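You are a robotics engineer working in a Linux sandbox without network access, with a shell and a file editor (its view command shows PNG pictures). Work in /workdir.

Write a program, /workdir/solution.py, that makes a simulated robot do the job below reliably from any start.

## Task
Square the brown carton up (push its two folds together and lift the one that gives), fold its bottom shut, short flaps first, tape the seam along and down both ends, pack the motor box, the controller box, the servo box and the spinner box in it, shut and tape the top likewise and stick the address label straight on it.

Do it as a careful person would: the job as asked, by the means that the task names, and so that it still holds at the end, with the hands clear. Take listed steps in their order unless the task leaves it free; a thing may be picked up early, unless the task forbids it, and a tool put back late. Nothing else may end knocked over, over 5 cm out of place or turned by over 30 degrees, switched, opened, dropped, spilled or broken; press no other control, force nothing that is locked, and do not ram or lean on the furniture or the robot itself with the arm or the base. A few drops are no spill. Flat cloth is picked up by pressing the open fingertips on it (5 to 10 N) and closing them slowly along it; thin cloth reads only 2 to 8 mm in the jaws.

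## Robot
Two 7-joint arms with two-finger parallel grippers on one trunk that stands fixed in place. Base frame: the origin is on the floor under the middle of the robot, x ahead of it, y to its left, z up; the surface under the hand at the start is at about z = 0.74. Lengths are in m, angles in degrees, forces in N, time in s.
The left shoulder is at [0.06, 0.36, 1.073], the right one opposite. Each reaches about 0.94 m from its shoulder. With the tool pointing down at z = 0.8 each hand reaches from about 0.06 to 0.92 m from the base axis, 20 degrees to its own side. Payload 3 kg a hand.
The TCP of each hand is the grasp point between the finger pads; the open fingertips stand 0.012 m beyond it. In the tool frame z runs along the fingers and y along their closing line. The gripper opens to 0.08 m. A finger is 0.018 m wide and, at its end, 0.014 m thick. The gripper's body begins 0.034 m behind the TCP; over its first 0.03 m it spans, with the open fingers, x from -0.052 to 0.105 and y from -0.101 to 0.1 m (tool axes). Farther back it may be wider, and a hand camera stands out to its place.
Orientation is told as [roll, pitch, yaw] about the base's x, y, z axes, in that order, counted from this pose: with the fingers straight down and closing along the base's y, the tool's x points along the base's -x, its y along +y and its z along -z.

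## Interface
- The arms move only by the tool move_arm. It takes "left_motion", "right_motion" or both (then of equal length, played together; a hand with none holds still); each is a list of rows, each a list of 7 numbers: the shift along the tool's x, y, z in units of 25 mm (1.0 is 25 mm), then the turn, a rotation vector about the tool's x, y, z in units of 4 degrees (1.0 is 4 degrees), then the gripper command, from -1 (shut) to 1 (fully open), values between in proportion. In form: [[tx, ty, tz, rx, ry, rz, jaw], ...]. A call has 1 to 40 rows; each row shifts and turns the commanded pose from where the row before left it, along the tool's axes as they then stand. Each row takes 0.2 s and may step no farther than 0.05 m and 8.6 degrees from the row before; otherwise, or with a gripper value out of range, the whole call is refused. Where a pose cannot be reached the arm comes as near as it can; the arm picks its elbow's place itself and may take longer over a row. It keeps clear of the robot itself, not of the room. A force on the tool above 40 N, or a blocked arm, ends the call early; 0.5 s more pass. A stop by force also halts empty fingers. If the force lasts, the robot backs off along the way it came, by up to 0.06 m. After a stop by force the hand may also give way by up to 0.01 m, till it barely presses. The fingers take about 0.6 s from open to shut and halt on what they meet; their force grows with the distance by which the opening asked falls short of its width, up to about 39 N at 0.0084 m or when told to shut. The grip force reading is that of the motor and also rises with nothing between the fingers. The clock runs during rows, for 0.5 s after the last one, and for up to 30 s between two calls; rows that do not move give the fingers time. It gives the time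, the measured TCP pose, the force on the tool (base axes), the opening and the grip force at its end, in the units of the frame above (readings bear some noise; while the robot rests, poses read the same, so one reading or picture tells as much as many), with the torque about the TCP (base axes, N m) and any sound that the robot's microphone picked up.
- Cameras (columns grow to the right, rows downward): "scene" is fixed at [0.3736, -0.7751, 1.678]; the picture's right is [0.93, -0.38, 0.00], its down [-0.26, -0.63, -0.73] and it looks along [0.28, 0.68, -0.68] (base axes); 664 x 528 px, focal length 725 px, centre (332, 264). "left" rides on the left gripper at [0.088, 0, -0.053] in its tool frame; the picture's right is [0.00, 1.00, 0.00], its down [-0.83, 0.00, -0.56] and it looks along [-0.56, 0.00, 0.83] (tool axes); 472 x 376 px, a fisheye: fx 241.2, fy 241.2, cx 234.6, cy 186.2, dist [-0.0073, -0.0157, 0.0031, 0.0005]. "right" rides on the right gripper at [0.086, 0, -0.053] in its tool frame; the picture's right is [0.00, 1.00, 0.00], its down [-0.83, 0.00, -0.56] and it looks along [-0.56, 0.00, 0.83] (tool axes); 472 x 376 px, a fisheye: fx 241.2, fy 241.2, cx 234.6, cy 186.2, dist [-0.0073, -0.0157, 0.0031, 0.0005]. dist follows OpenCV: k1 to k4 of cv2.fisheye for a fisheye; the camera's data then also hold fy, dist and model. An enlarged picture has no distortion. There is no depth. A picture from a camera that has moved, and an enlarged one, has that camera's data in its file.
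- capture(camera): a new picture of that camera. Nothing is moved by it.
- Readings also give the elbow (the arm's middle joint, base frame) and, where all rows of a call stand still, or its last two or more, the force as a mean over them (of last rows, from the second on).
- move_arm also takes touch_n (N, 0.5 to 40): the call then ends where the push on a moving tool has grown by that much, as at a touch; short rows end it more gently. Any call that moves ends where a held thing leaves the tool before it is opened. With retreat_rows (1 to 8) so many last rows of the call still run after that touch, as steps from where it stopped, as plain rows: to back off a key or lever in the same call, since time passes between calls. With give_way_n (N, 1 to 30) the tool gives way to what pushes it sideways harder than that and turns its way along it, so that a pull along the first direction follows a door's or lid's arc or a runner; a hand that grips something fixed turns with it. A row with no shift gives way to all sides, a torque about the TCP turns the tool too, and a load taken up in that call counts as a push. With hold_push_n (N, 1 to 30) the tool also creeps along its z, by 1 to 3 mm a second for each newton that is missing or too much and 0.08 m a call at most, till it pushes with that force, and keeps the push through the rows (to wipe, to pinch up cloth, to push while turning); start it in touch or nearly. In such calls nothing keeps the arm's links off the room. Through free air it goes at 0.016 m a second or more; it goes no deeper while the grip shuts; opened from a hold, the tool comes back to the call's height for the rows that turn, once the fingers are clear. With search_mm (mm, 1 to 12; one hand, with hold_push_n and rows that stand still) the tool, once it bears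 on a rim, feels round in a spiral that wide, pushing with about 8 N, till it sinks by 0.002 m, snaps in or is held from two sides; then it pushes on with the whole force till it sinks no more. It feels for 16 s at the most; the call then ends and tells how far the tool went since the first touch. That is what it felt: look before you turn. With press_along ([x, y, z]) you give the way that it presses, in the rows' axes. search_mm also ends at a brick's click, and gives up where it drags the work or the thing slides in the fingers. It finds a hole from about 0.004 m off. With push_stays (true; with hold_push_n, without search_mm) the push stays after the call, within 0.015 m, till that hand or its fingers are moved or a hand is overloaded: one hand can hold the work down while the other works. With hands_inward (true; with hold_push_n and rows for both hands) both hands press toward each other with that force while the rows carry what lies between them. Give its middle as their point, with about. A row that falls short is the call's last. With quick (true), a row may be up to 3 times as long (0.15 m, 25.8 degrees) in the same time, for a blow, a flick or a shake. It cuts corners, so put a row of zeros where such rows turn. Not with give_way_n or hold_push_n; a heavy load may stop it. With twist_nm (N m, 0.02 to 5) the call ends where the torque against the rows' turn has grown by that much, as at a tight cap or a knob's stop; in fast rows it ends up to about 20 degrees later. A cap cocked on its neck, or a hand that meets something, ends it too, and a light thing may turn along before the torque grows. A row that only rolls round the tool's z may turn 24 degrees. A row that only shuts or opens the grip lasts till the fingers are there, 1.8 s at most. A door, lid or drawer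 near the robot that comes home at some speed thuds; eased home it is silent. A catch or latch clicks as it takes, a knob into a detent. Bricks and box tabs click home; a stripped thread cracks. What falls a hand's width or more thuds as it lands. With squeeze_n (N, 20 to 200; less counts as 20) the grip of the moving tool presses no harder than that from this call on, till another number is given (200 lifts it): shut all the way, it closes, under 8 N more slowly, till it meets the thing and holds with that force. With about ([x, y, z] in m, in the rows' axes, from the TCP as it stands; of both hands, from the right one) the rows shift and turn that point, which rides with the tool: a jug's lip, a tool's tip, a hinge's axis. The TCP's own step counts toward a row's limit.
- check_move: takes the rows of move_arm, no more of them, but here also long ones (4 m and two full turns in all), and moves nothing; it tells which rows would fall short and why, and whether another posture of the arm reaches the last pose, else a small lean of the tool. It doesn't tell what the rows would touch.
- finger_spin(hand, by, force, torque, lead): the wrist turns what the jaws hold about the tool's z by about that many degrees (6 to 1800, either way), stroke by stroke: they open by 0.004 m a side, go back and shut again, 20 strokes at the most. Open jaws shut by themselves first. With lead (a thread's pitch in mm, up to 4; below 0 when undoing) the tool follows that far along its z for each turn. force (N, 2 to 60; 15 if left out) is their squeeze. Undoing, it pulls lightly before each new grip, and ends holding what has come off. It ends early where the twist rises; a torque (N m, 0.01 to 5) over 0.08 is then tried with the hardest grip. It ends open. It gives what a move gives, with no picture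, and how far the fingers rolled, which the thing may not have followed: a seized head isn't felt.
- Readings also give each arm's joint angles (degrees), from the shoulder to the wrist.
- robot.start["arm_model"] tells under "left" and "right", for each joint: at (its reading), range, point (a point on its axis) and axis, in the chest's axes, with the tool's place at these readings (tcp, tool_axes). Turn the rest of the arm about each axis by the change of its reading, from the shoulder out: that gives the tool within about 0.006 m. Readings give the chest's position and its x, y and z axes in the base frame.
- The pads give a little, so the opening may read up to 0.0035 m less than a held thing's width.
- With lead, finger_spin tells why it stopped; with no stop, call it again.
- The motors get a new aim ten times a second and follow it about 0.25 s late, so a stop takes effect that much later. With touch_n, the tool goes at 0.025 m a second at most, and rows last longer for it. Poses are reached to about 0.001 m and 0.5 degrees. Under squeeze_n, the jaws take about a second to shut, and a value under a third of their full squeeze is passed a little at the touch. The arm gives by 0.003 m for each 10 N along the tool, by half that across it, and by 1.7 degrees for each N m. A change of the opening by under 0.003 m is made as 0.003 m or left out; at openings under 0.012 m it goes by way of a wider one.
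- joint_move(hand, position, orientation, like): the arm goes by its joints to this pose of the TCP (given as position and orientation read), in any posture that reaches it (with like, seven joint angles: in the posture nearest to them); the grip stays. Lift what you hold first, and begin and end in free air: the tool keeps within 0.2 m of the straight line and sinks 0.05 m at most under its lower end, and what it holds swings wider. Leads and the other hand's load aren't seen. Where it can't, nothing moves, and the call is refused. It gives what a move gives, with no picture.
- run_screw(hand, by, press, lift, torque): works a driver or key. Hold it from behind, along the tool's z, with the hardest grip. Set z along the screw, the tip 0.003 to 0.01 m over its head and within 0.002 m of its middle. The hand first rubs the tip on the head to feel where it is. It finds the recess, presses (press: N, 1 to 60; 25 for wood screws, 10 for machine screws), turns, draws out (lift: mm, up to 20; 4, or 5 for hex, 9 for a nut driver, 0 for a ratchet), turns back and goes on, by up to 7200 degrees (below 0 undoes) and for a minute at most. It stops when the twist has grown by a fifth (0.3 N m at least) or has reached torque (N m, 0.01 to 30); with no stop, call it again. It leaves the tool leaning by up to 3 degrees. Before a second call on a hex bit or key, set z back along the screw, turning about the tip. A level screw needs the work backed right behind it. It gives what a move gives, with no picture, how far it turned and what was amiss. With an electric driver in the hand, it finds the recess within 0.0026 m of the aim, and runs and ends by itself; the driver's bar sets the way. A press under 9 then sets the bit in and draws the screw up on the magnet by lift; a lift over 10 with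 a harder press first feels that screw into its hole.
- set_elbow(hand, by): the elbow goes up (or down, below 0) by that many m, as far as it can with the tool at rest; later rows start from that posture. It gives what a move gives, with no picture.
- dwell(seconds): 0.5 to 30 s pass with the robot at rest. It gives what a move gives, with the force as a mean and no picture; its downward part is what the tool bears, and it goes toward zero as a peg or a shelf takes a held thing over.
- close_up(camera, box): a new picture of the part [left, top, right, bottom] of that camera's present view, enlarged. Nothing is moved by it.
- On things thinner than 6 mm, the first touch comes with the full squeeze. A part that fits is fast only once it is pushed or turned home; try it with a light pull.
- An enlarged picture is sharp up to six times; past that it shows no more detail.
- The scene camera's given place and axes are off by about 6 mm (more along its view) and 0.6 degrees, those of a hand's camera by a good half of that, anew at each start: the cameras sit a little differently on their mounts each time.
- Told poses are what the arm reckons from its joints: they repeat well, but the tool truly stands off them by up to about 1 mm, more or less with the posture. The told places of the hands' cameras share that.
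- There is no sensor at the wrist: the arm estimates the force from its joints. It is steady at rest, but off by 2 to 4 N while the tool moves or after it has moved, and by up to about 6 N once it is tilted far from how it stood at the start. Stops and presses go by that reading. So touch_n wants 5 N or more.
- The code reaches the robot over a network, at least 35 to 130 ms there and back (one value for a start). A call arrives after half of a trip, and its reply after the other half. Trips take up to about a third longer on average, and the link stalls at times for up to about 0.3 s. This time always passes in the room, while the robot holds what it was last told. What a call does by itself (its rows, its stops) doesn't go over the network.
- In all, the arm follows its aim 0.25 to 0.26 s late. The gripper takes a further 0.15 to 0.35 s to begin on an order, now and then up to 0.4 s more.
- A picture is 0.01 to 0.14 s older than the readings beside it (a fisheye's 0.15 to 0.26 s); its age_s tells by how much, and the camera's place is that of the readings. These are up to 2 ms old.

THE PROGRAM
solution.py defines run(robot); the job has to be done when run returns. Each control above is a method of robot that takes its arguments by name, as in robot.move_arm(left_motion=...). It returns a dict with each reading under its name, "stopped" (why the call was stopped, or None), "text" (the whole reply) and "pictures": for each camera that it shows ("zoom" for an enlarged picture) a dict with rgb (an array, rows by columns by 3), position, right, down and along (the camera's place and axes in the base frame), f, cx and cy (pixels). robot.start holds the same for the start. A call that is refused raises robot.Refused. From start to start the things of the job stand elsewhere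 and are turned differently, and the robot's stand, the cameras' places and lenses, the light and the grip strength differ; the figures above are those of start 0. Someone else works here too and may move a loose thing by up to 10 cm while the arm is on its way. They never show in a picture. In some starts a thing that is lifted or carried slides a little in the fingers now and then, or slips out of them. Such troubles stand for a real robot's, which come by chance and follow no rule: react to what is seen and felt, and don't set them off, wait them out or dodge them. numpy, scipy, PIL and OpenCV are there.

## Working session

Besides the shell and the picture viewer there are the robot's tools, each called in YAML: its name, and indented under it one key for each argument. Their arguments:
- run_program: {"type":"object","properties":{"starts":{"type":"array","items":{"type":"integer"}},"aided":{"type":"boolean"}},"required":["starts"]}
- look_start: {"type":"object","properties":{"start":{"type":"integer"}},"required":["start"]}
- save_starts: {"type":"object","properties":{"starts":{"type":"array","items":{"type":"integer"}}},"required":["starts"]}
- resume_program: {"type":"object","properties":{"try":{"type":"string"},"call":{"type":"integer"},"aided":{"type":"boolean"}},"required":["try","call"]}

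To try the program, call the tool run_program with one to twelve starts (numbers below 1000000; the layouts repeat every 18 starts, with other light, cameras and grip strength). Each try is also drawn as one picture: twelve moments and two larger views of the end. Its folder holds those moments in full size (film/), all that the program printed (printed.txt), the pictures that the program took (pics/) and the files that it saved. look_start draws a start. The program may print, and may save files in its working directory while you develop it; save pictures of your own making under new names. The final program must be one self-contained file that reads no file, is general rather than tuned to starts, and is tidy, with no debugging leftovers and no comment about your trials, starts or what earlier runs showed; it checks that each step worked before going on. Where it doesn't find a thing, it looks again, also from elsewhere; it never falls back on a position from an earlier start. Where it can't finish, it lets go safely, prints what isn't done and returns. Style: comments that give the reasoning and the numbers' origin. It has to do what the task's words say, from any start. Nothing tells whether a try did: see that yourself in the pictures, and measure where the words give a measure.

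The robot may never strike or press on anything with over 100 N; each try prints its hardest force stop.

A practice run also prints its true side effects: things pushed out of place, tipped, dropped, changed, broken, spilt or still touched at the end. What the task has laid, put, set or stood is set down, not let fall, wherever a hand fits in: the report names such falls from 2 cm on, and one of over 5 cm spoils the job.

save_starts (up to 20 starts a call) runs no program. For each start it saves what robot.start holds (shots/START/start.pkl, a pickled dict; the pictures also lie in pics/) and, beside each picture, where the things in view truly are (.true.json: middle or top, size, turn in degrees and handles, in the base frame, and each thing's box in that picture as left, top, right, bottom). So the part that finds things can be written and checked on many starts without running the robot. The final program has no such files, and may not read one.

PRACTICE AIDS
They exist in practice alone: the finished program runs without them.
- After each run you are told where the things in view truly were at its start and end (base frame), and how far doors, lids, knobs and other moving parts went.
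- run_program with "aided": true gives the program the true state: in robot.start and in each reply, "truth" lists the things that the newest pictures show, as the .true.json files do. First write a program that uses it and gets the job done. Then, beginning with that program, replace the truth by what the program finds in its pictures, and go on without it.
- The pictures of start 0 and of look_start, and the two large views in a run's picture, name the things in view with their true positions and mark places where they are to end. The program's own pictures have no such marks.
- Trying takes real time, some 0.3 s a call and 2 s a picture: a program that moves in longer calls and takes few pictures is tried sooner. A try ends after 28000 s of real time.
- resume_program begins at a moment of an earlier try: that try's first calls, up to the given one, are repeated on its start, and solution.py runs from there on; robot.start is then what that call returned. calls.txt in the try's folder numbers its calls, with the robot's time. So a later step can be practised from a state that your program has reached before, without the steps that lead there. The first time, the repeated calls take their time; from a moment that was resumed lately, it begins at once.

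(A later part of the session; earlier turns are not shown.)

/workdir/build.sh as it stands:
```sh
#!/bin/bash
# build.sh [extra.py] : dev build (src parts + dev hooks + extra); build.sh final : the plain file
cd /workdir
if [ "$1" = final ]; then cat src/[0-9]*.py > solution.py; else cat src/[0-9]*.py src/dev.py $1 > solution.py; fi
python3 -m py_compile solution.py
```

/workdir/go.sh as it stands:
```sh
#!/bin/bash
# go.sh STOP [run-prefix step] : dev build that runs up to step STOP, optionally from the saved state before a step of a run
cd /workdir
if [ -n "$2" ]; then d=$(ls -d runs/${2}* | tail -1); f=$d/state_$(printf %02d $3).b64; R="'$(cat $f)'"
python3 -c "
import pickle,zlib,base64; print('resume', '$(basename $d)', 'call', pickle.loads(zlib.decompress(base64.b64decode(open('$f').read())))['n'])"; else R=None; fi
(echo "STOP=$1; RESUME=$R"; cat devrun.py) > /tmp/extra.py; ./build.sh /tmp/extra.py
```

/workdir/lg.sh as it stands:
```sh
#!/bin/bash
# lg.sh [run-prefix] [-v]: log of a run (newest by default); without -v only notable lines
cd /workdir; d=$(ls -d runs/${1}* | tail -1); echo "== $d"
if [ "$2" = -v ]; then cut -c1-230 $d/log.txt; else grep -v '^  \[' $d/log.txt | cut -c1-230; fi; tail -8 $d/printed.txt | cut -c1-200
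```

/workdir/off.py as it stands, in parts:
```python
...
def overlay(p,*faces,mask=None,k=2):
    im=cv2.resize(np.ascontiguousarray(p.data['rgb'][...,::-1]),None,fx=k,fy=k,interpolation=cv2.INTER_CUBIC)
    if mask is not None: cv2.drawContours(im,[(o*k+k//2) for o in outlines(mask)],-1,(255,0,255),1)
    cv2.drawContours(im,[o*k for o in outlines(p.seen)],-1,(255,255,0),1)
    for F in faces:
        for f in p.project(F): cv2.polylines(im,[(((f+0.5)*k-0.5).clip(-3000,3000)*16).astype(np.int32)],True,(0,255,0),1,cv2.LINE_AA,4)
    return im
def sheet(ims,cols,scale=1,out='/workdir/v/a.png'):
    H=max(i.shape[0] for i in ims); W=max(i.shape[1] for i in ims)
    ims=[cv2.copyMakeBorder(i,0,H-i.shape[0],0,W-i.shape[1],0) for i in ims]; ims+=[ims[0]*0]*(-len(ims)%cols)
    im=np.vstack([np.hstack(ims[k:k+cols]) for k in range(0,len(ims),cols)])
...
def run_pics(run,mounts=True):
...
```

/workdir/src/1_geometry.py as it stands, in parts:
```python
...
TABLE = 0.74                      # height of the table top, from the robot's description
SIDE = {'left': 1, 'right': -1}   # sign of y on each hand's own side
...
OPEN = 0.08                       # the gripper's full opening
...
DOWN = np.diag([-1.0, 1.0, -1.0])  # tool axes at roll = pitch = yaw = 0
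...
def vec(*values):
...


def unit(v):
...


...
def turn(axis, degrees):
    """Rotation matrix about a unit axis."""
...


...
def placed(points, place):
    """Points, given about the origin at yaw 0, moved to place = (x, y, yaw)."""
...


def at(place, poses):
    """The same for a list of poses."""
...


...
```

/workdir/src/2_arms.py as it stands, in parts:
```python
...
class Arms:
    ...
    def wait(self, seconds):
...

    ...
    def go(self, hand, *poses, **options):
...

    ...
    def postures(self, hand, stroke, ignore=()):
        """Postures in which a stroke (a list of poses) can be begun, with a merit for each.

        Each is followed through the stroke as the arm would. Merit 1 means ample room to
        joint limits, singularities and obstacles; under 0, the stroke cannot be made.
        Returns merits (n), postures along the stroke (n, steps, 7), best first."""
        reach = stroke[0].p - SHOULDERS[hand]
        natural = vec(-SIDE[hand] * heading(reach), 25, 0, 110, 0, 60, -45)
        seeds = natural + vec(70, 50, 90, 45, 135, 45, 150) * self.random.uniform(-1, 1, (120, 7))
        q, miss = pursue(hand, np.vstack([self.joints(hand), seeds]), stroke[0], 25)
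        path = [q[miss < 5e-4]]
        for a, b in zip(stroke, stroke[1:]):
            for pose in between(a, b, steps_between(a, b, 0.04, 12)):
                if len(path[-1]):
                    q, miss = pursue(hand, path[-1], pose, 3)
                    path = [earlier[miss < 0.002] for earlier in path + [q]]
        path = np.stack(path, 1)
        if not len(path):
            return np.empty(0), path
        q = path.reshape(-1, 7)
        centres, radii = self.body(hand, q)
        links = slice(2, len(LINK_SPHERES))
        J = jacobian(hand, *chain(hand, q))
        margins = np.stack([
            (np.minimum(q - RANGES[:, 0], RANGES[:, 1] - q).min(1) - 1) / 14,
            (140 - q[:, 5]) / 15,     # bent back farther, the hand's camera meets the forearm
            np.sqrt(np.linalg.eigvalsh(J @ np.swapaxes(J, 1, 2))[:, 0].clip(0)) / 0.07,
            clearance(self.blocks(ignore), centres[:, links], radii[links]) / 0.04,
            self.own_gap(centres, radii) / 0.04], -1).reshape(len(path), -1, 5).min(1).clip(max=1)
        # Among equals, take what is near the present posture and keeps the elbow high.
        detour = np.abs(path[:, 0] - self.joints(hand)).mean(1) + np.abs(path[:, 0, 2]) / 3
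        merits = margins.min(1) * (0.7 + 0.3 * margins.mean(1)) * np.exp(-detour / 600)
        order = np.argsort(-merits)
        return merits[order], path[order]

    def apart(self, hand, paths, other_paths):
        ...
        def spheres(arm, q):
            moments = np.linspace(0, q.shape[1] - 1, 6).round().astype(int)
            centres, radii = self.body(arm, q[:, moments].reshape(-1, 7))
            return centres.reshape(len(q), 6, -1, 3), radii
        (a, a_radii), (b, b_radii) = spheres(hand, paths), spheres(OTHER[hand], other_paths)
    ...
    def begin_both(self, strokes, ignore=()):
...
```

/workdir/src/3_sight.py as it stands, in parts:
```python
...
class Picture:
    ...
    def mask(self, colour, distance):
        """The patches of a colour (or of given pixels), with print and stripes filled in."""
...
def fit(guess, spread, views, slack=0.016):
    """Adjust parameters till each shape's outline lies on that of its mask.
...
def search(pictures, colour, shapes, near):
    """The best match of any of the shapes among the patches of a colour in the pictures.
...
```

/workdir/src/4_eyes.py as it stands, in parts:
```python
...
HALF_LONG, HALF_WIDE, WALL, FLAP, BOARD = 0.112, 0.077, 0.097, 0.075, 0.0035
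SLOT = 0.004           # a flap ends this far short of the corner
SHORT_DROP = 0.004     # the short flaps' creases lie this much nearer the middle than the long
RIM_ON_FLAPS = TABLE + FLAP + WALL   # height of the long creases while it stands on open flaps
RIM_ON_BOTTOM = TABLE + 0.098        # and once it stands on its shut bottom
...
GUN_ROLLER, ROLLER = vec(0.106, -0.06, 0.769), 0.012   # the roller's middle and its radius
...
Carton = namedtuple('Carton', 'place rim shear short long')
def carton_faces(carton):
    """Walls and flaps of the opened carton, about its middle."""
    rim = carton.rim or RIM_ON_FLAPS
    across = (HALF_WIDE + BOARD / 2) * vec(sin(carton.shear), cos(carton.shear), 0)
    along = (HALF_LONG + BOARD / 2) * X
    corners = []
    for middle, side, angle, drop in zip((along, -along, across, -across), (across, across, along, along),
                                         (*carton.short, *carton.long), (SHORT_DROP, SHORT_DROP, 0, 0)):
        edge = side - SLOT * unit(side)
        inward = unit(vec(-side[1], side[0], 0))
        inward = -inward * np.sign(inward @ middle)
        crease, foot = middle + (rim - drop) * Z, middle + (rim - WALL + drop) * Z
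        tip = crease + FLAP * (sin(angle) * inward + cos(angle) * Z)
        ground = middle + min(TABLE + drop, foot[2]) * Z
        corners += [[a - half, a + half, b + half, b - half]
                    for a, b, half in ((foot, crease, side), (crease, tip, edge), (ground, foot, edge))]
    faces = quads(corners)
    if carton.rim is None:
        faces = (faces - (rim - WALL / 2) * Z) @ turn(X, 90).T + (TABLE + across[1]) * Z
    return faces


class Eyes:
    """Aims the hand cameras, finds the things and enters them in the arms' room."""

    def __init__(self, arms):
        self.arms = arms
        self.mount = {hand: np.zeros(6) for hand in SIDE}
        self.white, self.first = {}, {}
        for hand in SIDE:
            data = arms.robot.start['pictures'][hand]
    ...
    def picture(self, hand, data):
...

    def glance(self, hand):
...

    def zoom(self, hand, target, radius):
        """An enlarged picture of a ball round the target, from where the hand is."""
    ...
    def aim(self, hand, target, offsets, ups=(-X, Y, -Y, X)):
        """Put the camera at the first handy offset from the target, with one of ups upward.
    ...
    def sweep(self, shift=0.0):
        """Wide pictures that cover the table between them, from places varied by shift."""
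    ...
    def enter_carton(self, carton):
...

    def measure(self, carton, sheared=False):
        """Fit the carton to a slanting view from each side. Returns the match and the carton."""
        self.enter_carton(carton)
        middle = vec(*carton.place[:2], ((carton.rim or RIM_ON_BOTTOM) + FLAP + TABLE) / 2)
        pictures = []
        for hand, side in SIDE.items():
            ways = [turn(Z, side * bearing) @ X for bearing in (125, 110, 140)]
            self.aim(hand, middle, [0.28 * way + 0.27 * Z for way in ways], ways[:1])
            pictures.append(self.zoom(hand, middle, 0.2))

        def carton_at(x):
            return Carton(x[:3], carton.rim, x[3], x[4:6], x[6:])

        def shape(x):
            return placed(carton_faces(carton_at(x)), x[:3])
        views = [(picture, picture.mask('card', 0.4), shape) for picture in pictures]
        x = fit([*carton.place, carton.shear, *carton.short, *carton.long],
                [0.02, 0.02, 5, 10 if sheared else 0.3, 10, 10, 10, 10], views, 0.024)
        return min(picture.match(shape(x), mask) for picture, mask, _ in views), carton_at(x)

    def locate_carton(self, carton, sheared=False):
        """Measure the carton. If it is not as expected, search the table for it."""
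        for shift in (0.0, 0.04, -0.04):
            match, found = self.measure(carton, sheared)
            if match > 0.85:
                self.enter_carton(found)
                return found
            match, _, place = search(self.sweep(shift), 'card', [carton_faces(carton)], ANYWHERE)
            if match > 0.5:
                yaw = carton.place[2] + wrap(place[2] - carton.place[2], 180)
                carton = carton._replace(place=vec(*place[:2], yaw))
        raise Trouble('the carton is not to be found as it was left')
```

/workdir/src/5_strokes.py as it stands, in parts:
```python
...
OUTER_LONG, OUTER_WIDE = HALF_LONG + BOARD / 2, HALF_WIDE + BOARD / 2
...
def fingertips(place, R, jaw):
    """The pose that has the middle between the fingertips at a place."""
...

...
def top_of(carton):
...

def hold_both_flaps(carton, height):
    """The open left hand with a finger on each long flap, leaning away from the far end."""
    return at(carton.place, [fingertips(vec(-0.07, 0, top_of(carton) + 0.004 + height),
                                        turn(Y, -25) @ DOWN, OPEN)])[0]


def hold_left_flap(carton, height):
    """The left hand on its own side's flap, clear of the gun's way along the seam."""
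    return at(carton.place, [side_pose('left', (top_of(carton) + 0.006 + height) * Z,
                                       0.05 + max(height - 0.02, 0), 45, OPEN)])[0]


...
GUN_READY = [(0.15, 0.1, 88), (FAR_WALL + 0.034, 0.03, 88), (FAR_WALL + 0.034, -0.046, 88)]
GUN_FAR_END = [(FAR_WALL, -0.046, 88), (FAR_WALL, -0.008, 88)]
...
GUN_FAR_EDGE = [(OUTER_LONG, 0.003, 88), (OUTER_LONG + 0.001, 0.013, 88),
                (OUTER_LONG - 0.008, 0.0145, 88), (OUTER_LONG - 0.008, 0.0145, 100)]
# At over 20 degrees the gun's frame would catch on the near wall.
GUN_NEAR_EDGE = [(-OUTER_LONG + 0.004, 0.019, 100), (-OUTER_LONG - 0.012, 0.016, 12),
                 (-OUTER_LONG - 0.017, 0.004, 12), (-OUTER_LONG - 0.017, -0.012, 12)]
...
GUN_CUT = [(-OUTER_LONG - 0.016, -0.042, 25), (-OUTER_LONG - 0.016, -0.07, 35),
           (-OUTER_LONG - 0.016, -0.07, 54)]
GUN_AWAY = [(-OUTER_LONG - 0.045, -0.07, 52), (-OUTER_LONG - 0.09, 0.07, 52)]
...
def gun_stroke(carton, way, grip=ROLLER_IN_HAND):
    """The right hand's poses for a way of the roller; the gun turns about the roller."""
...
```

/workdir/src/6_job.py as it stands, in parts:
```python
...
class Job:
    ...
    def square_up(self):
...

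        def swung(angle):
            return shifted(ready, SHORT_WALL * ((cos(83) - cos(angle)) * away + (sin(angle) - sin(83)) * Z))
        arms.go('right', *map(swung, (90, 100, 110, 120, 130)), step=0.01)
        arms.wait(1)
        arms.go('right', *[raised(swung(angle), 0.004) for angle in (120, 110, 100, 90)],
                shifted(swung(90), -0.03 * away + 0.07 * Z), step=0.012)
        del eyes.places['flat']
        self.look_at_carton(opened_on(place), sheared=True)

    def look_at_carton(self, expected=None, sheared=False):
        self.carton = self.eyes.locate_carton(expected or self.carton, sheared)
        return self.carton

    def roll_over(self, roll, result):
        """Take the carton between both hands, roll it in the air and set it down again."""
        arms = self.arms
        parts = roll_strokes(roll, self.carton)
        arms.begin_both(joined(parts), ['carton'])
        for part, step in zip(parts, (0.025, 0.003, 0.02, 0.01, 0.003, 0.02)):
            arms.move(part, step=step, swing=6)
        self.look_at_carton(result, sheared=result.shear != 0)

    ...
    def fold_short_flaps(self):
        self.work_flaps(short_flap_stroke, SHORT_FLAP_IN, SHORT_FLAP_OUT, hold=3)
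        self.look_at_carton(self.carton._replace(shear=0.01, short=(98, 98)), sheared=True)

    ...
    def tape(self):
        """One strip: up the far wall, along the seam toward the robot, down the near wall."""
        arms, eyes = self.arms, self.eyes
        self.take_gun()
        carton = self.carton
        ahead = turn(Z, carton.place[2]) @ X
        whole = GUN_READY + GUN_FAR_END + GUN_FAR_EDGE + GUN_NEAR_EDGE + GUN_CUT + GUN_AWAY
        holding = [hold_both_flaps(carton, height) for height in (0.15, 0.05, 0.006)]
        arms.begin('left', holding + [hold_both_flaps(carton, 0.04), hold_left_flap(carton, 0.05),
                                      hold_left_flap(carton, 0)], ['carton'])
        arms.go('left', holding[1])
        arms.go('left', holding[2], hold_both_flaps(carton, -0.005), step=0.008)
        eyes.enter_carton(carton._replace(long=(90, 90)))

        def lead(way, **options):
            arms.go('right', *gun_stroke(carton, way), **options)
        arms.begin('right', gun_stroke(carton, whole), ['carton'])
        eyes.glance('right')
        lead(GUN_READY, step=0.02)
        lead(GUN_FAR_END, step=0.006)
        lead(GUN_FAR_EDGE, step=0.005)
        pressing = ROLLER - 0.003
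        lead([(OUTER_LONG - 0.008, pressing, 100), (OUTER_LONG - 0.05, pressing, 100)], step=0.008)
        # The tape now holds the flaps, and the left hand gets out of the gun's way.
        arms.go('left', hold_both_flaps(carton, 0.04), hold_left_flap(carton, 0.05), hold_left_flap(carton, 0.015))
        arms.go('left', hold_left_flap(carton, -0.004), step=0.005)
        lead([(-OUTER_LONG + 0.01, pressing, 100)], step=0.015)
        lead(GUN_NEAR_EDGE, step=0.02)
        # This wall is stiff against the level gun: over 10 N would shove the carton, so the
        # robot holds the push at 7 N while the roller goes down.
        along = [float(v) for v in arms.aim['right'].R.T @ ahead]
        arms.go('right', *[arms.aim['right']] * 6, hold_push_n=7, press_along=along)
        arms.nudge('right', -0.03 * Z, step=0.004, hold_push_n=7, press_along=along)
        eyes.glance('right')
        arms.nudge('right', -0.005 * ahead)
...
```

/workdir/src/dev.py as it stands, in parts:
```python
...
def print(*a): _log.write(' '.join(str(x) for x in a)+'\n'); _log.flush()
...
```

```bash
cd /workdir; ./lg.sh
```

```text
== runs/053_start15
== 0 look round (after call 0, t=0.0, real 0)
spot flat 0.98 [  0.543  -0.09  -97.176] err -4.6,-1.5,-0.2
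spot gun 0.94 [ 0.66  -0.386 36.753] err -5.6,1.7,1.8
spot label 0.91 [ 0.868  0.312 -1.762] err -0.1,-1.7,0.2
spot motor box 0.95 [  0.551   0.174 312.243] err -2.1,-1.9,-0.8
spot controller box 0.93 [  0.613   0.365 352.324] err -1.5,-0.6,0.3
spot servo box 0.81 [  0.739   0.167 126.599] err -0.5,-2.9,0.6
spot spinner box 0.87 [  0.753   0.277 270.639] err -0.2,-1.4,0.6
spot flat 0.97 [  0.544  -0.089 -97.174] err -4.0,-0.4,-0.2
spot gun 0.93 [ 0.666 -0.385 35.62 ] err 0.0,2.0,0.6
spot flat 0.99 [  0.546  -0.089 -97.446] err -2.3,-0.6,-0.4
spot label 0.96 [ 0.864  0.312 -2.434] err -3.6,-2.0,-0.4
spot motor box 0.99 [  0.553   0.175 312.727] err 0.3,-1.0,-0.3
spot controller box 0.98 [  0.616   0.365 352.257] err 0.6,-1.4,0.3
spot servo box 0.99 [  0.74    0.169 306.064] err 0.2,-0.6,0.1
spot spinner box 0.98 [0.754 0.277 0.203] err 1.1,-1.2,0.2
mount left [-1.8579 -0.7611 -0.7991  0.0578  0.0295  0.0158]
mount right [-1.6803  1.4645 -2.6281 -0.077  -0.2101 -0.0222]
== 1 square the carton up (after call 71, t=87.5, real 42)
spot flat 0.98 [  0.548  -0.087 -97.236] err 0.0,1.3,-0.2
spot flat 0.98 [  0.447  -0.145 -90.023] err 0.2,0.9,-0.0
carton 0.97 [  0.446  -0.08  -90.364] sh9 [2. 1.] [ 0. -3.] err -0.8,-0.3,-0.4 true lw80 [0, 0, 0, 0, 0, 0, 0, 0]
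== 2 stand it up (after call 112, t=150.8, real 71)
carton 0.94 [  0.445  -0.081 -90.801] sh-0 [1. 1.] [-4. -0.] err -0.7,-0.7,0.2 true lw90 [0, 0, 0, 0, 0, 0, 0, 0]
== 3 fold the bottom's short flaps (after call 139, t=198.5, real 94)
carton 0.93 [  0.446  -0.08  -90.346] sh0 [98. 98.] [-1.  2.] err 0.6,-0.3,-0.3 true lw89 [99, 101, 0, 0, 0, 0, 0, 0]
== 4 turn it to the gun (after call 156, t=229.1, real 109)
carton 0.93 [  0.588  -0.013 -13.518] sh0 [98. 98.] [-2.  3.] err -0.3,3.7,-2.5 true lw87 [99, 100, 0, 0, 0, 0, 0, 0]
carton 0.93 [  0.588  -0.011 -13.642] sh0 [98. 98.] [-3.  3.] err -0.6,3.0,-2.6 true lw87 [99, 100, 0, 0, 0, 0, 0, 0]
carton 0.93 [  0.588  -0.012 -13.637] sh1 [98. 98.] [-3.  3.] err -1.1,2.7,-2.6 true lw87 [99, 100, 0, 0, 0, 0, 0, 0]
carton 0.93 [  0.588  -0.012 -13.303] sh1 [98. 98.] [-4.  3.] err -0.6,1.8,-2.3 true lw87 [99, 100, 0, 0, 0, 0, 0, 0]
FAILED Trouble('the carton does not follow the hand') 
END 216 303.8 real 146
```

```bash
cd /workdir; cat >> off.py <<'E'
def true_carton(T,rim):
    f,b=T['brown carton'],T['brown carton back wall']; g=lambda n:T.get('brown carton '+n,{}).get('now',0)
    c=(vec(*f['centre'])+vec(*b['centre']))/2; e='bottom' if rim==RIM_ON_FLAPS else 'top'
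    return Carton(vec(c[0],c[1],f['yaw']),rim,90-g('left wall'),(g(f'right {e} flap'),g(f'left {e} flap')),(g(f'back {e} flap'),g(f'front {e} flap')))
E
python3 - <<'E'
from off import *
S=[s for s in run_pics('053') if s['tag'].startswith(('turn it','stand'))]
ims=[]
for s in S[:4]:
    p=s['pic']; c=true_carton(s['truth'],RIM_ON_FLAPS); print(c)
    ims.append(overlay(p,placed(carton_faces(c),c.place),mask=p.mask('card',0.4),k=2))
sheet(ims,2,0.75)
E
./lg.sh 053 -v | sed -n '/== 1/,/== 4/p' | grep -v '\]j\|\]d' | cut -c1-150
```

```text
Carton(place=array([  0.446,  -0.08 , -91.   ]), rim=0.9119999999999999, shear=90, short=(0.0, 0.0), long=(0.0, 0.1))
Carton(place=array([  0.446,  -0.08 , -91.   ]), rim=0.9119999999999999, shear=0.09999999999999432, short=(0.0, 0.0), long=(0.0, 0.1))
Carton(place=array([  0.5885,  -0.017 , -11.    ]), rim=0.9119999999999999, shear=2.5999999999999943, short=(99.2, 100.5), long=(-0.0, 0.1))
Carton(place=array([  0.5885,  -0.017 , -11.    ]), rim=0.9119999999999999, shear=2.5999999999999943, short=(99.2, 100.5), long=(-0.0, 0.1))
== 1 square the carton up (after call 71, t=87.5, real 42)
spot flat 0.98 [  0.548  -0.087 -97.236] err 0.0,1.3,-0.2
  [76]m R 548,-87,854 F2,-0,-1 w80  | 
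  [79]m R 549,-87,785 F1,-2,0 w80  | 
  [80]m R 549,-87,767 F0,-1,1 w80  | 
  [81]m R 549,-87,765 F-0,-2,4 w80  | 
  [82]m R 549,-87,765 F-2,-3,8 w80  | 
  [83]m R 442,-149,765 F5,1,6 w80  | C=448,-71,742,y-90,t0
  [84]m R 440,-151,852 F2,-1,-2 w80  | C=447,-71,742,y-90,t0
spot flat 0.98 [  0.447  -0.145 -90.023] err 0.2,0.9,-0.0
  [93]m L 448,61,865 F-1,-0,0 w29 R 447,-309,877 F0,0,-1 w80  | 
  [96]m L 448,61,775 F0,-2,1 w29 R 447,-309,786 F0,-1,-0 w80  | 
  [97]m L 447,61,755 F-1,-1,2 w29 R 447,-310,767 F0,-1,-0 w80  | 
  [98]m L 448,46,754 F-2,17,3 w29 R 448,-294,766 F0,-19,-2 w80  | C=447,-72,742,y-90,t0
  [99]m L 448,46,754 F-2,29,6 w29 R 449,-294,766 F-0,-30,0 w80  | C=448,-73,742,y-90,t0
  [100]m L 449,52,757 F-2,14,1 w29 R 448,-160,911 F-3,-12,20 w80  | lw=88 C=448,-73,747,y-90,t3
  [101]m L 447,56,767 F-1,-2,-1 w29  | lw=86 C=448,-73,742,y-89,t0
  [102]m L 447,178,954 F0,-2,-1 w29  | 
  [103]m R 447,-44,870 F-0,-4,1 w80  | lw=134 C=448,-69,742,y-90,t0
  [105]m R 447,-170,975 F0,-1,-3 w80  | lw=80 C=447,-66,742,y-90,t0
carton 0.97 [  0.446  -0.08  -90.364] sh9 [2. 1.] [ 0. -3.] err -0.8,-0.3,-0.4 true lw80 [0, 0, 0, 0, 0, 0, 0, 0]
== 2 stand it up (after call 112, t=150.8, real 71)
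  [120]m L 447,98,983 F1,-3,2 w44 R 445,-258,983 F-0,1,-1 w45  | 
  [121]m L 447,61,823 F1,-3,2 w44 R 445,-220,823 F-1,0,0 w45  | 
  [122]m L 448,48,823 F2,8,2 w44 R 446,-207,823 F-1,-11,-1 w45  | C=448,-65,742,y-90,t0
  [123]m L 448,46,904 F3,6,2 w44 R 446,-205,905 F-1,-10,-2 w45  | lw=90 C=370,-80,905,y-91,t91
  [124]m L 448,46,865 F2,10,4 w44 R 446,-204,866 F-2,-11,1 w45  | C=370,-79,865,y-91,t90
  [125]m L 447,54,865 F3,-4,1 w44 R 445,-213,866 F-1,-0,-0 w45  | C=369,-79,864,y-91,t90
  [126]m L 447,87,895 F2,-3,0 w44 R 444,-245,896 F-1,0,-0 w45  | 
carton 0.94 [  0.445  -0.081 -90.801] sh-0 [1. 1.] [-4. -0.] err -0.7,-0.7,0.2 true lw90 [0, 0, 0, 0, 0, 0, 0, 0]
== 3 fold the bottom's short flaps (after call 139, t=198.5, real 94)
  [144]m L 448,101,1050 F0,-2,1 w79 R 442,-263,1050 F-0,-1,-0 w80  | 
  [145]m L 448,101,970 F-0,-1,2 w79 R 442,-263,970 F1,-1,1 w80  | 
  [146]m L 447,64,890 F-1,-7,0 w80 R 443,-225,890 F2,4,-1 w80  | lb=172 lw=89 rb=170 C=368,-79,869,y-90,t90
  [148]m L 448,61,1050 F-0,-2,-1 w79 R 443,-222,1051 F0,-1,-2 w80  | lb=101 rb=99 C=368,-78,864,y-90,t90
carton 0.93 [  0.446  -0.08  -90.346] sh0 [98. 98.] [-1.  2.] err 0.6,-0.3,-0.3 true lw89 [99, 101, 0, 0, 0, 0, 0, 0]
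== 4 turn it to the gun (after call 156, t=229.1, real 109)
```

View /workdir/v/a.png

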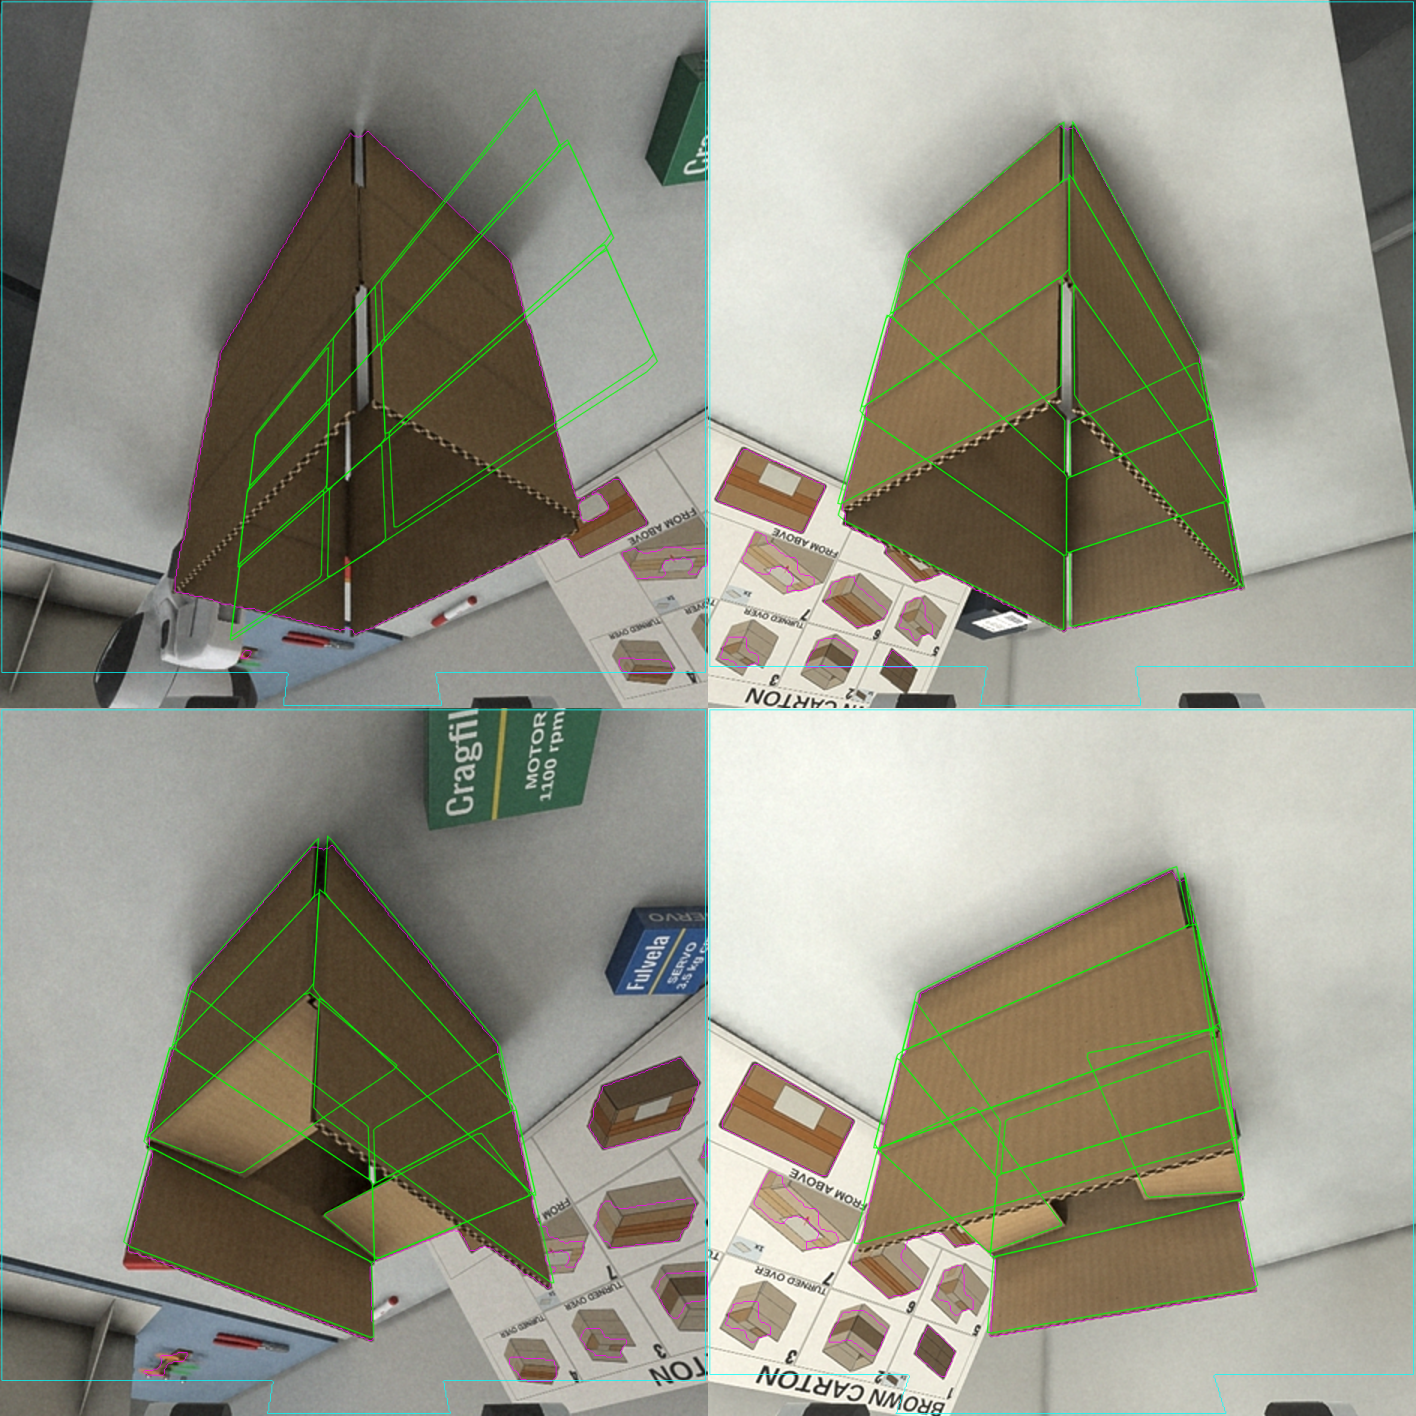

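```bash
cd /workdir; python3 - <<'E'
p='src/4_eyes.py'; s=open(p).read()
old=s[s.index("    def measure(self"):s.index("            match, _, place = search(self.sweep(shift), 'card'")]
new='''    def measure(self, carton):
        """Fit the carton to a slanting view from each side. Returns the match and the carton."""
        self.enter_carton(carton)
        middle = vec(*carton.place[:2], ((carton.rim or RIM_ON_BOTTOM) + FLAP + TABLE) / 2)
        pictures = []
        for hand, side in SIDE.items():
            ways = [turn(Z, side * bearing) @ X for bearing in (125, 110, 140)]
            self.aim(hand, middle, [0.28 * way + 0.27 * Z for way in ways], ways[:1])
            pictures.append(self.zoom(hand, middle, 0.2))
        return fit_carton(carton, pictures)

    def locate_carton(self, carton):
        """Measure the carton. If it is not as expected, search the table for it."""
        for shift in (0.0, 0.04, -0.04):
            match, found = self.measure(carton)
            if match > 0.85:
                self.enter_carton(found)
                return found
'''
s=s.replace(old,new)
s=s.replace('''class Eyes:''','''def fit_carton(carton, pictures):
    """The carton, near the expected one, that best explains the pictures, and how well."""
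    def carton_at(x):
        return Carton(x[:3], carton.rim, x[3], x[4:6], x[6:])

    def shape(x):
        return placed(carton_faces(carton_at(x)), x[:3])
    views = [(picture, picture.mask('card', 0.4), shape) for picture in pictures]
    # Flaps that have not been folded yet stay in line with their walls.
    flaps = [0.5 if abs(angle) < 5 else 8 for angle in (*carton.short, *carton.long)]
    x = fit([*carton.place, carton.shear, *carton.short, *carton.long], [0.02, 0.02, 5, 6, *flaps],
            views, 0.024)
    return min(picture.match(shape(x), mask) for picture, mask, _ in views), carton_at(x)


class Eyes:''')
open(p,'w').write(s)
p='src/6_job.py'; s=open(p).read()
s=s.replace(", sheared=True)",")").replace("(self, expected=None, sheared=False)","(self, expected=None)").replace("self.carton, sheared)","self.carton)").replace("(result, sheared=result.shear != 0)","(result)").replace("shear=0.01,","shear=0,")
open(p,'w').write(s)
E
cat > t10.py <<'E'
from off import *
import sys
def evalrun(run,verbose=True):
    S=[s for s in run_pics(run) if 'pic' in s]; out=[]
    for a,b in zip(S,S[1:]):
        if a['hand']=='left' and b['hand']=='right' and a['pic'].lens is None and b['pic'].lens is None and b['n']-a['n']<9 and a['tag']!='look round':
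            T={**a['truth'],**b['truth']}
            if 'brown carton back wall' not in T or 'brown carton' not in T: continue
            z=T['brown carton']['centre'][2]; rim=None if z<0.76 else RIM_ON_FLAPS if z>0.83 else RIM_ON_BOTTOM
            c=true_carton(T,rim); g=c._replace(place=c.place+vec(0.006,-0.005,2),shear=0)
            m,f=fit_carton(g,[a['pic'],b['pic']]); out.append((a,b,c,f))
            print(a['n'],f'{m:.2f} err',((f.place-c.place)*[1e3,1e3,1]).round(1),f'shear {f.shear:.1f}/{c.shear:.1f}',(vec(*f.short,*f.long)).round(),vec(*c.short,*c.long).round())
    return out
if __name__=='__main__':
    for r in sys.argv[1:]: evalrun(r)
E
python3 t10.py 053
```

```text
108 0.96 err [-1.  -0.3 -0.2] shear 8.8/10.3 [ 0. -0.  0.  0.] [-0.  0.  0.  0.]
132 0.94 err [-0.3 -0.4  0.1] shear -0.4/0.1 [ 0.  0. -0.  0.] [0. 0. 0. 0.]
152 0.93 err [ 0.5 -0.4 -0.3] shear 0.4/1.4 [ 99. 101.   0.   0.] [ 99. 101.   0.   0.]
168 0.94 err [-0.1  2.4 -0.7] shear 2.0/2.6 [ 99. 100.  -0.   0.] [ 99. 100.  -0.   0.]
183 0.94 err [-0.6  1.3 -0.5] shear 2.2/2.6 [ 99. 100.  -0.   0.] [ 99. 100.  -0.   0.]
198 0.94 err [-1.1  1.9 -1.1] shear 1.9/2.6 [ 99. 100.  -0.   0.] [ 99. 100.  -0.   0.]
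213 0.94 err [-0.7  1.1 -0.8] shear 1.9/2.6 [ 99. 100.  -0.   0.] [ 99. 100.  -0.   0.]
```

```bash
cd /workdir; python3 - <<'E'
p='src/4_eyes.py'; s=open(p).read()
s=s.replace("        edge = side - SLOT * unit(side)\n","        # The walls meet by their inner edges, and the flaps end shorter still.\n        wall, edge = side - BOARD * unit(side), side - (BOARD + SLOT) * unit(side)\n").replace("(foot, crease, side), (crease","(foot, crease, wall), (crease")
s=s.replace("SLOT = 0.004 ","SLOT = 0.002 ")
open(p,'w').write(s)
E
python3 t10.py 053; sed -i 's/^SLOT = 0.002 /SLOT = 0.001 /' src/4_eyes.py; python3 t10.py 053 | cut -c1-50;  sed -i 's/^SLOT = 0.001 /SLOT = 0.003 /' src/4_eyes.py; python3 t10.py 053 | cut -c1-50
```

```text
108 0.97 err [-0.4 -0.3 -0.1] shear 9.1/10.3 [0. 0. 0. 0.] [-0.  0.  0.  0.]
132 0.93 err [ 0.  -0.6  0.2] shear -0.1/0.1 [ 0.  0. -0.  0.] [0. 0. 0. 0.]
152 0.93 err [ 1.1 -0.4 -0.3] shear 0.5/1.4 [ 99. 101.   0.   0.] [ 99. 101.   0.   0.]
168 0.94 err [-0.1  1.  -0.3] shear 2.3/2.6 [ 99. 101.  -0.   0.] [ 99. 100.  -0.   0.]
183 0.94 err [-0.7  0.  -0.3] shear 2.4/2.6 [ 99. 100.   0.   0.] [ 99. 100.  -0.   0.]
198 0.94 err [-1.2  0.5 -0.6] shear 2.3/2.6 [ 99. 100.  -0.   0.] [ 99. 100.  -0.   0.]
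213 0.94 err [-0.6  0.  -0.6] shear 2.1/2.6 [ 99. 100.  -0.   0.] [ 99. 100.  -0.   0.]
108 0.96 err [-0.4 -0.4 -0.1] shear 9.0/10.3 [0. 0
132 0.93 err [ 0.2 -0.5  0.2] shear -0.4/0.1 [ 0. 
152 0.93 err [ 1.  -0.5 -0.4] shear 0.7/1.4 [ 99. 
168 0.94 err [-0.4  0.9 -0.2] shear 2.3/2.6 [ 99. 
183 0.94 err [-0.7  0.4 -0.3] shear 2.4/2.6 [ 99. 
198 0.94 err [-1.3  0.5 -0.6] shear 2.2/2.6 [ 99. 
213 0.94 err [-0.7  0.2 -0.6] shear 2.1/2.6 [ 99. 
108 0.96 err [-0.4 -0.1 -0.1] shear 9.2/10.3 [ 0. 
132 0.93 err [ 0.1 -0.6  0.2] shear 0.0/0.1 [ 0.  
152 0.93 err [ 1.2 -0.5 -0.2] shear 0.3/1.4 [ 99. 
168 0.95 err [-0.   0.   0.4] shear 2.9/2.6 [ 99. 
183 0.95 err [-0.6 -0.7  0.3] shear 2.8/2.6 [ 99. 
198 0.95 err [-1.3 -0.5 -0. ] shear 2.7/2.6 [ 99. 
213 0.95 err [-0.6 -0.9  0.1] shear 2.7/2.6 [ 99. 
```

```bash
cd /workdir; ./go.sh 8 053 4
```

```text
resume 053_start15 call 156
```

resume_program:
  try: "053_start15"
  call: 156
  aided: true

```text
start 15: the program ran to its end; ended at 312 s after 54 calls; force stops 0; side effects: parcel back bottom is still touched; parcel front bottom is still touched; parcel gun is still touched; picture: runs/054_start15/film.png
truly, at the start (base frame, m): brown carton middle [0.557, -0.014, 0.742], turned -97.0 degrees; motor box middle [0.553, 0.176, 0.759], turned 133.0 degrees; brown carton inside top [0.515, -0.009, 0.818], turned -97.0 degrees; controller box middle [0.615, 0.366, 0.752], turned 172.0 degrees; servo box middle [0.74, 0.17, 0.755], turned 126.0 degrees; spinner box middle [0.753, 0.278, 0.76], turned 90.0 degrees; address label middle [0.868, 0.314, 0.815], turned -92.0 degrees; brown carton back wall middle [0.538, -0.163, 0.751], turned to 178.0 degrees (shut 90.0, open 0.0); brown carton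 back top flap middle [0.624, -0.174, 0.751], turned to 0.0 degrees (shut 90.0, open 0.0); brown carton back bottom flap middle [0.452, -0.152, 0.751], turned to 0.0 degrees (shut 90.0, open 0.0); brown carton front top flap middle [0.643, -0.025, 0.742], turned to 0.0 degrees (shut 90.0, open 0.0); brown carton left wall middle [0.561, 0.021, 0.748], turned to 2.0 degrees (shut 90.0, open 0.0); brown carton front bottom flap middle [0.471, -0.003, 0.742], turned to 0.0 degrees (shut 90.0, open 0.0); brown carton left top flap middle [0.643, 0.01, 0.748], turned to 0.0 degrees (shut 90.0, open 0.0); brown carton left bottom flap middle [0.48, 0.031, 0.748], turned to 0.0 degrees (shut 90.0, open 0.0); red tape gun middle [0.641, -0.413, 0.769], turned 35.0 degrees
truly, at the end (base frame, m): brown carton middle [0.57, -0.089, 0.864], turned -12.0 degrees; motor box middle [0.553, 0.176, 0.759], turned 133.0 degrees; brown carton inside top [0.586, -0.014, 0.906], turned -12.0 degrees; controller box middle [0.615, 0.366, 0.752], turned 172.0 degrees; servo box middle [0.74, 0.17, 0.755], turned 126.0 degrees; spinner box middle [0.753, 0.278, 0.76], turned 90.0 degrees; address label middle [0.868, 0.314, 0.815], turned -92.0 degrees; brown carton left bottom flap middle [0.516, -0.001, 0.901], turned to 100.5 degrees (shut 90.0, open 0.0); red tape gun middle [0.641, -0.413, 0.989], turned 35.0 degrees; brown carton left wall middle [0.48, 0.008, 0.864], turned to 87.4 degrees (shut 90.0, open 0.0); brown carton front bottom flap middle [0.578, -0.052, 0.917], turned to 83.3 degrees (shut 90.0, open 0.0); brown carton back bottom flap middle [0.6, 0.022, 0.916], turned to 84.8 degrees (shut 90.0, open 0.0); brown carton back wall middle [0.608, 0.06, 0.864], turned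 to 92.6 degrees (shut 90.0, open 0.0); brown carton right bottom flap middle [0.662, -0.028, 0.902], turned to 99.1 degrees (shut 90.0, open 0.0); brown carton left top flap middle [0.48, 0.008, 0.781], turned to 0.0 degrees (shut 90.0, open 0.0); brown carton front top flap middle [0.571, -0.089, 0.778], turned to 0.6 degrees (shut 90.0, open 0.0)
truly, parts that move: brown carton back wall turns from 90 (shut) to 0 (open) degrees: 178 at the start, 45.9 to 178 on the way, 92.6 at the end; brown carton back top flap turns from 90 (shut) to 0 (open) degrees: 0 at the start, 0 to 0.7 on the way, 0.7 at the end; brown carton back bottom flap turns from 90 (shut) to 0 (open) degrees: 0 at the start, -0.2 to 84.8 on the way, 84.8 at the end; brown carton front top flap turns from 90 (shut) to 0 (open) degrees: 0 at the start, 0 to 0.7 on the way, 0.6 at the end; brown carton left wall turns from 90 (shut) to 0 (open) degrees: 2 at the start, 2 to 134.1 on the way, 87.4 at the end; brown carton front bottom flap turns from 90 (shut) to 0 (open) degrees: 0 at the start, 0 to 83.8 on the way, 83.3 at the end; brown carton left top flap turns from 90 (shut) to 0 (open) degrees: 0 at the start, 0 to 0 on the way, 0 at the end; brown carton left bottom flap turns from 90 (shut) to 0 (open) degrees: 0 at the start, 0 to 172 on the way, 100.5 at the end
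```

```bash
cd /workdir; ./lg.sh 054 -v | grep -v '^  \[[0-9]*\][jd]' | cut -c1-170
```

```text
== runs/054_start15
== 4 turn it to the gun (after call 156, t=229.2, real 0)
  [159]m L 526,-81,1062 F-1,-0,2 w50  | 
  [160]m L 525,-81,972 F1,-2,0 w50  | 
  [161]m L 525,-81,972 F2,-2,0 w3  | lw=88 C=372,-75,864,y-90,t90
  [162]m L 604,59,972 F-1,-2,0 w3  | lb=100 lw=87 C=571,-91,864,y-11,t90
  [163]m L 605,58,972 F-1,-3,0 w50  | C=571,-90,864,y-11,t90
  [164]m L 605,59,1042 F-0,-3,0 w50  | 
carton 0.94 [  0.588  -0.015 -11.626] sh2 [98. 98.] [-1.  2.] err -0.6,0.6,-0.6 true lw87 [99, 100, 0, 0, 0, 0, 0, 0]
== 5 fold the bottom's long flaps (after call 171, t=252.1, real 13)
  [177]m L 625,163,1088 F2,-1,1 w70 R 552,-193,1088 F0,-0,-2 w70  | 
  [178]m L 623,154,950 F1,-3,2 w70 R 554,-184,950 F0,-2,0 w70  | 
  [179]m L 598,28,932 F2,-1,9 w69 R 580,-57,932 F-0,-4,8 w70  | kb=84 fb=84 C=570,-89,864,y-12,t90
  [180]m L 619,134,1077 F2,-4,0 w70 R 558,-164,1077 F1,0,-1 w70  | kb=41 fb=41 ft=1 C=570,-90,864,y-12,t90
carton 0.91 [  0.588  -0.016 -11.553] sh3 [98. 98.] [39. 39.] err -0.8,-0.6,0.4 true lw87 [99, 100, 41, 41, 0, 0, 0, 1]
== 6 tape the bottom (after call 190, t=286.0, real 27)
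spot gun 0.92 [ 0.665 -0.385 35.533] err -0.3,1.8,0.5
  [195]m R 616,-451,870 F1,-1,-0 w60  | 
  [198]m R 615,-452,806 F0,-1,-1 w60  | 
  [199]m R 616,-452,771 F1,-1,-0 w60  | 
  [200]m R 615,-451,771 F1,-0,1 w22  | 
  [203]m R 615,-452,991 F2,-1,-5 w22  | 
  [208]m L 514,-1,1079 F-1,-0,0 w80  | 
  [209]m L 514,-2,979 F-0,-2,-0 w80  | 
  [210]m L 514,-2,932 F-2,-2,17 w79  | kb=85 kt=1 fb=83 C=570,-89,864,y-12,t90
FAILED Trouble('the right arm has no posture for its next stroke') 
END 210 312.2 real 44
```

```bash
cd /workdir; python3 - <<'E'
p='src/2_arms.py'; s=open(p).read()
s=s.replace("Returns merits (n), postures along the stroke (n, steps, 7), best first.","Returns merits (n) and the postures at the stroke's poses (n, poses, 7), best first.")
s=s.replace('''        path = [q[miss < 5e-4]]
''','''        path, at_poses = [q[miss < 5e-4]], [0]
''').replace('''for earlier in path + [q]]
''','''for earlier in path + [q]]
            at_poses.append(len(path) - 1)
''').replace("return merits[order], path[order]","return merits[order], path[order][:, at_poses]")
s=s.replace("q.shape[1] - 1, 6).round()","q.shape[1] - 1, 12).round()").replace("centres.reshape(len(q), 6, -1, 3)","centres.reshape(len(q), 12, -1, 3)")
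open(p,'w').write(s)
p='src/5_strokes.py'; s=open(p).read()
old=s[s.index("def hold_both_flaps"):s.index("def hold_left_flap")]
new='''def hold_both_flaps(carton, height):
    """The left hand with a finger on each long flap, leaning away from the far end.

    The fingers close in as the flaps go down, where a lighter push keeps them shut."""
    return at(carton.place, [fingertips(vec(-0.07, 0, top_of(carton) + 0.004 + height),
                                        turn(Y, -25) @ DOWN, OPEN if height > 0.02 else 0.045)])[0]


'''
s=s.replace(old,new)
s=s.replace("# At over 20 degrees the gun's","GUN_TOP = [(x, ROLLER - 0.003, 100) for x in (OUTER_LONG - 0.008, OUTER_LONG - 0.05, 0.01 - OUTER_LONG)]\n# At over 20 degrees the gun's")
open(p,'w').write(s)
p='src/6_job.py'; s=open(p).read()
old=s[s.index("        whole = GUN_READY"):s.index("        # The tape now holds")]
new='''        first = gun_stroke(carton, GUN_READY + GUN_FAR_END + GUN_FAR_EDGE + GUN_TOP[:2])
        second = gun_stroke(carton, GUN_TOP[1:] + GUN_NEAR_EDGE + GUN_CUT + GUN_AWAY)
        holding = ([hold_both_flaps(carton, 0.12)] + [hold_both_flaps(carton, 0)] * (len(first) - 1)
                   + [hold_left_flap(carton, 0)] * len(second))
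        arms.begin_both({'left': holding, 'right': first + second}, ['carton'])
        eyes.glance('right')
        arms.go('left', hold_both_flaps(carton, 0.06))
        arms.go('left', hold_both_flaps(carton, 0.021), hold_both_flaps(carton, 0.01), step=0.006)
        arms.wait(0.5)
        arms.go('left', hold_both_flaps(carton, -0.005), step=0.005)
        eyes.enter_carton(carton._replace(long=(90, 90)))

        def lead(way, **options):
            arms.go('right', *gun_stroke(carton, way), **options)
        lead(GUN_READY, step=0.02)
        lead(GUN_FAR_END[:1], step=0.006)
        lead(GUN_FAR_END, step=0.006)
        lead(GUN_FAR_EDGE, step=0.005)
        lead(GUN_TOP[:1], step=0.008)
        lead(GUN_TOP[:2], step=0.008)
'''
s=s.replace(old,new).replace("lead([(-OUTER_LONG + 0.01, pressing, 100)], step=0.015)","lead(GUN_TOP[2:], step=0.015)")
open(p,'w').write(s)
E
./go.sh 8 054 6
```

```text
resume 054_start15 call 190
```

resume_program:
  try: "054_start15"
  call: 190
  aided: true

```text
start 15: the program ran to its end; ended at 303 s after 15 calls; force stops 0; side effects: parcel gun is still touched; picture: runs/055_start15/film.png
truly, at the start (base frame, m): brown carton middle [0.557, -0.014, 0.742], turned -97.0 degrees; motor box middle [0.553, 0.176, 0.759], turned 133.0 degrees; brown carton inside top [0.515, -0.009, 0.818], turned -97.0 degrees; controller box middle [0.615, 0.366, 0.752], turned 172.0 degrees; servo box middle [0.74, 0.17, 0.755], turned 126.0 degrees; spinner box middle [0.753, 0.278, 0.76], turned 90.0 degrees; address label middle [0.868, 0.314, 0.815], turned -92.0 degrees; brown carton back wall middle [0.538, -0.163, 0.751], turned to 178.0 degrees (shut 90.0, open 0.0); brown carton back top flap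 middle [0.624, -0.174, 0.751], turned to 0.0 degrees (shut 90.0, open 0.0); brown carton back bottom flap middle [0.452, -0.152, 0.751], turned to 0.0 degrees (shut 90.0, open 0.0); brown carton front top flap middle [0.643, -0.025, 0.742], turned to 0.0 degrees (shut 90.0, open 0.0); brown carton left wall middle [0.561, 0.021, 0.748], turned to 2.0 degrees (shut 90.0, open 0.0); brown carton front bottom flap middle [0.471, -0.003, 0.742], turned to 0.0 degrees (shut 90.0, open 0.0); brown carton left top flap middle [0.643, 0.01, 0.748], turned to 0.0 degrees (shut 90.0, open 0.0); brown carton left bottom flap middle [0.48, 0.031, 0.748], turned to 0.0 degrees (shut 90.0, open 0.0); red tape gun middle [0.641, -0.413, 0.769], turned 35.0 degrees
truly, at the end (base frame, m): brown carton middle [0.57, -0.09, 0.864], turned -12.0 degrees; motor box middle [0.553, 0.176, 0.759], turned 133.0 degrees; brown carton inside top [0.586, -0.015, 0.906], turned -12.0 degrees; controller box middle [0.615, 0.366, 0.752], turned 172.0 degrees; servo box middle [0.74, 0.17, 0.755], turned 126.0 degrees; spinner box middle [0.753, 0.278, 0.76], turned 90.0 degrees; address label middle [0.868, 0.314, 0.815], turned -92.0 degrees; red tape gun middle [0.64, -0.413, 0.989], turned 36.0 degrees; brown carton back bottom flap middle [0.603, 0.035, 0.941], turned to 41.0 degrees (shut 90.0, open 0.0); brown carton left bottom flap middle [0.516, -0.002, 0.901], turned to 100.5 degrees (shut 90.0, open 0.0); brown carton front bottom flap middle [0.575, -0.065, 0.941], turned to 41.0 degrees (shut 90.0, open 0.0); brown carton left wall middle [0.48, 0.008, 0.864], turned to 87.4 degrees (shut 90.0, open 0.0); brown carton back wall middle [0.608, 0.059, 0.864], turned to 92.6 degrees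 (shut 90.0, open 0.0); brown carton right bottom flap middle [0.662, -0.029, 0.902], turned to 99.1 degrees (shut 90.0, open 0.0); brown carton left top flap middle [0.48, 0.008, 0.782], turned to 0.0 degrees (shut 90.0, open 0.0); brown carton back top flap middle [0.608, 0.059, 0.778], turned to 0.4 degrees (shut 90.0, open 0.0)
truly, parts that move: brown carton back wall turns from 90 (shut) to 0 (open) degrees: 178 at the start, 91.4 to 178 on the way, 92.6 at the end; brown carton back top flap turns from 90 (shut) to 0 (open) degrees: 0 at the start, 0 to 0.5 on the way, 0.4 at the end; brown carton back bottom flap turns from 90 (shut) to 0 (open) degrees: 0 at the start, -0.2 to 84 on the way, 41 at the end; brown carton front top flap turns from 90 (shut) to 0 (open) degrees: 0 at the start, 0 to 0.7 on the way, 0.7 at the end; brown carton left wall turns from 90 (shut) to 0 (open) degrees: 2 at the start, 2 to 88.6 on the way, 87.4 at the end; brown carton front bottom flap turns from 90 (shut) to 0 (open) degrees: 0 at the start, 0 to 83.8 on the way, 41 at the end; brown carton left top flap turns from 90 (shut) to 0 (open) degrees: 0 at the start, 0 to 0 on the way, 0 at the end; brown carton left bottom flap turns from 90 (shut) to 0 (open) degrees: 0 at the start, 0 to 100.7 on the way, 100.5 at the end
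```

```bash
cd /workdir; ./lg.sh 055 -v | grep -v '^  \[[0-9]*\][jd]' | cut -c1-170
```

```text
== runs/055_start15
== 6 tape the bottom (after call 190, t=286.1, real 0)
spot gun 0.93 [ 0.666 -0.385 35.553] err -0.1,2.0,0.6
  [195]m R 616,-452,870 F1,-2,0 w60  | 
  [198]m R 616,-452,805 F-0,-1,1 w60  | ft=1
  [199]m R 616,-452,770 F0,-2,1 w60  | 
  [200]m R 616,-452,770 F1,-2,1 w22  | 
  [203]m R 616,-452,990 F1,-0,-5 w22  | 
FAILED Trouble('the arms have no postures for their next stroke') 
END 205 303.2 real 11
```

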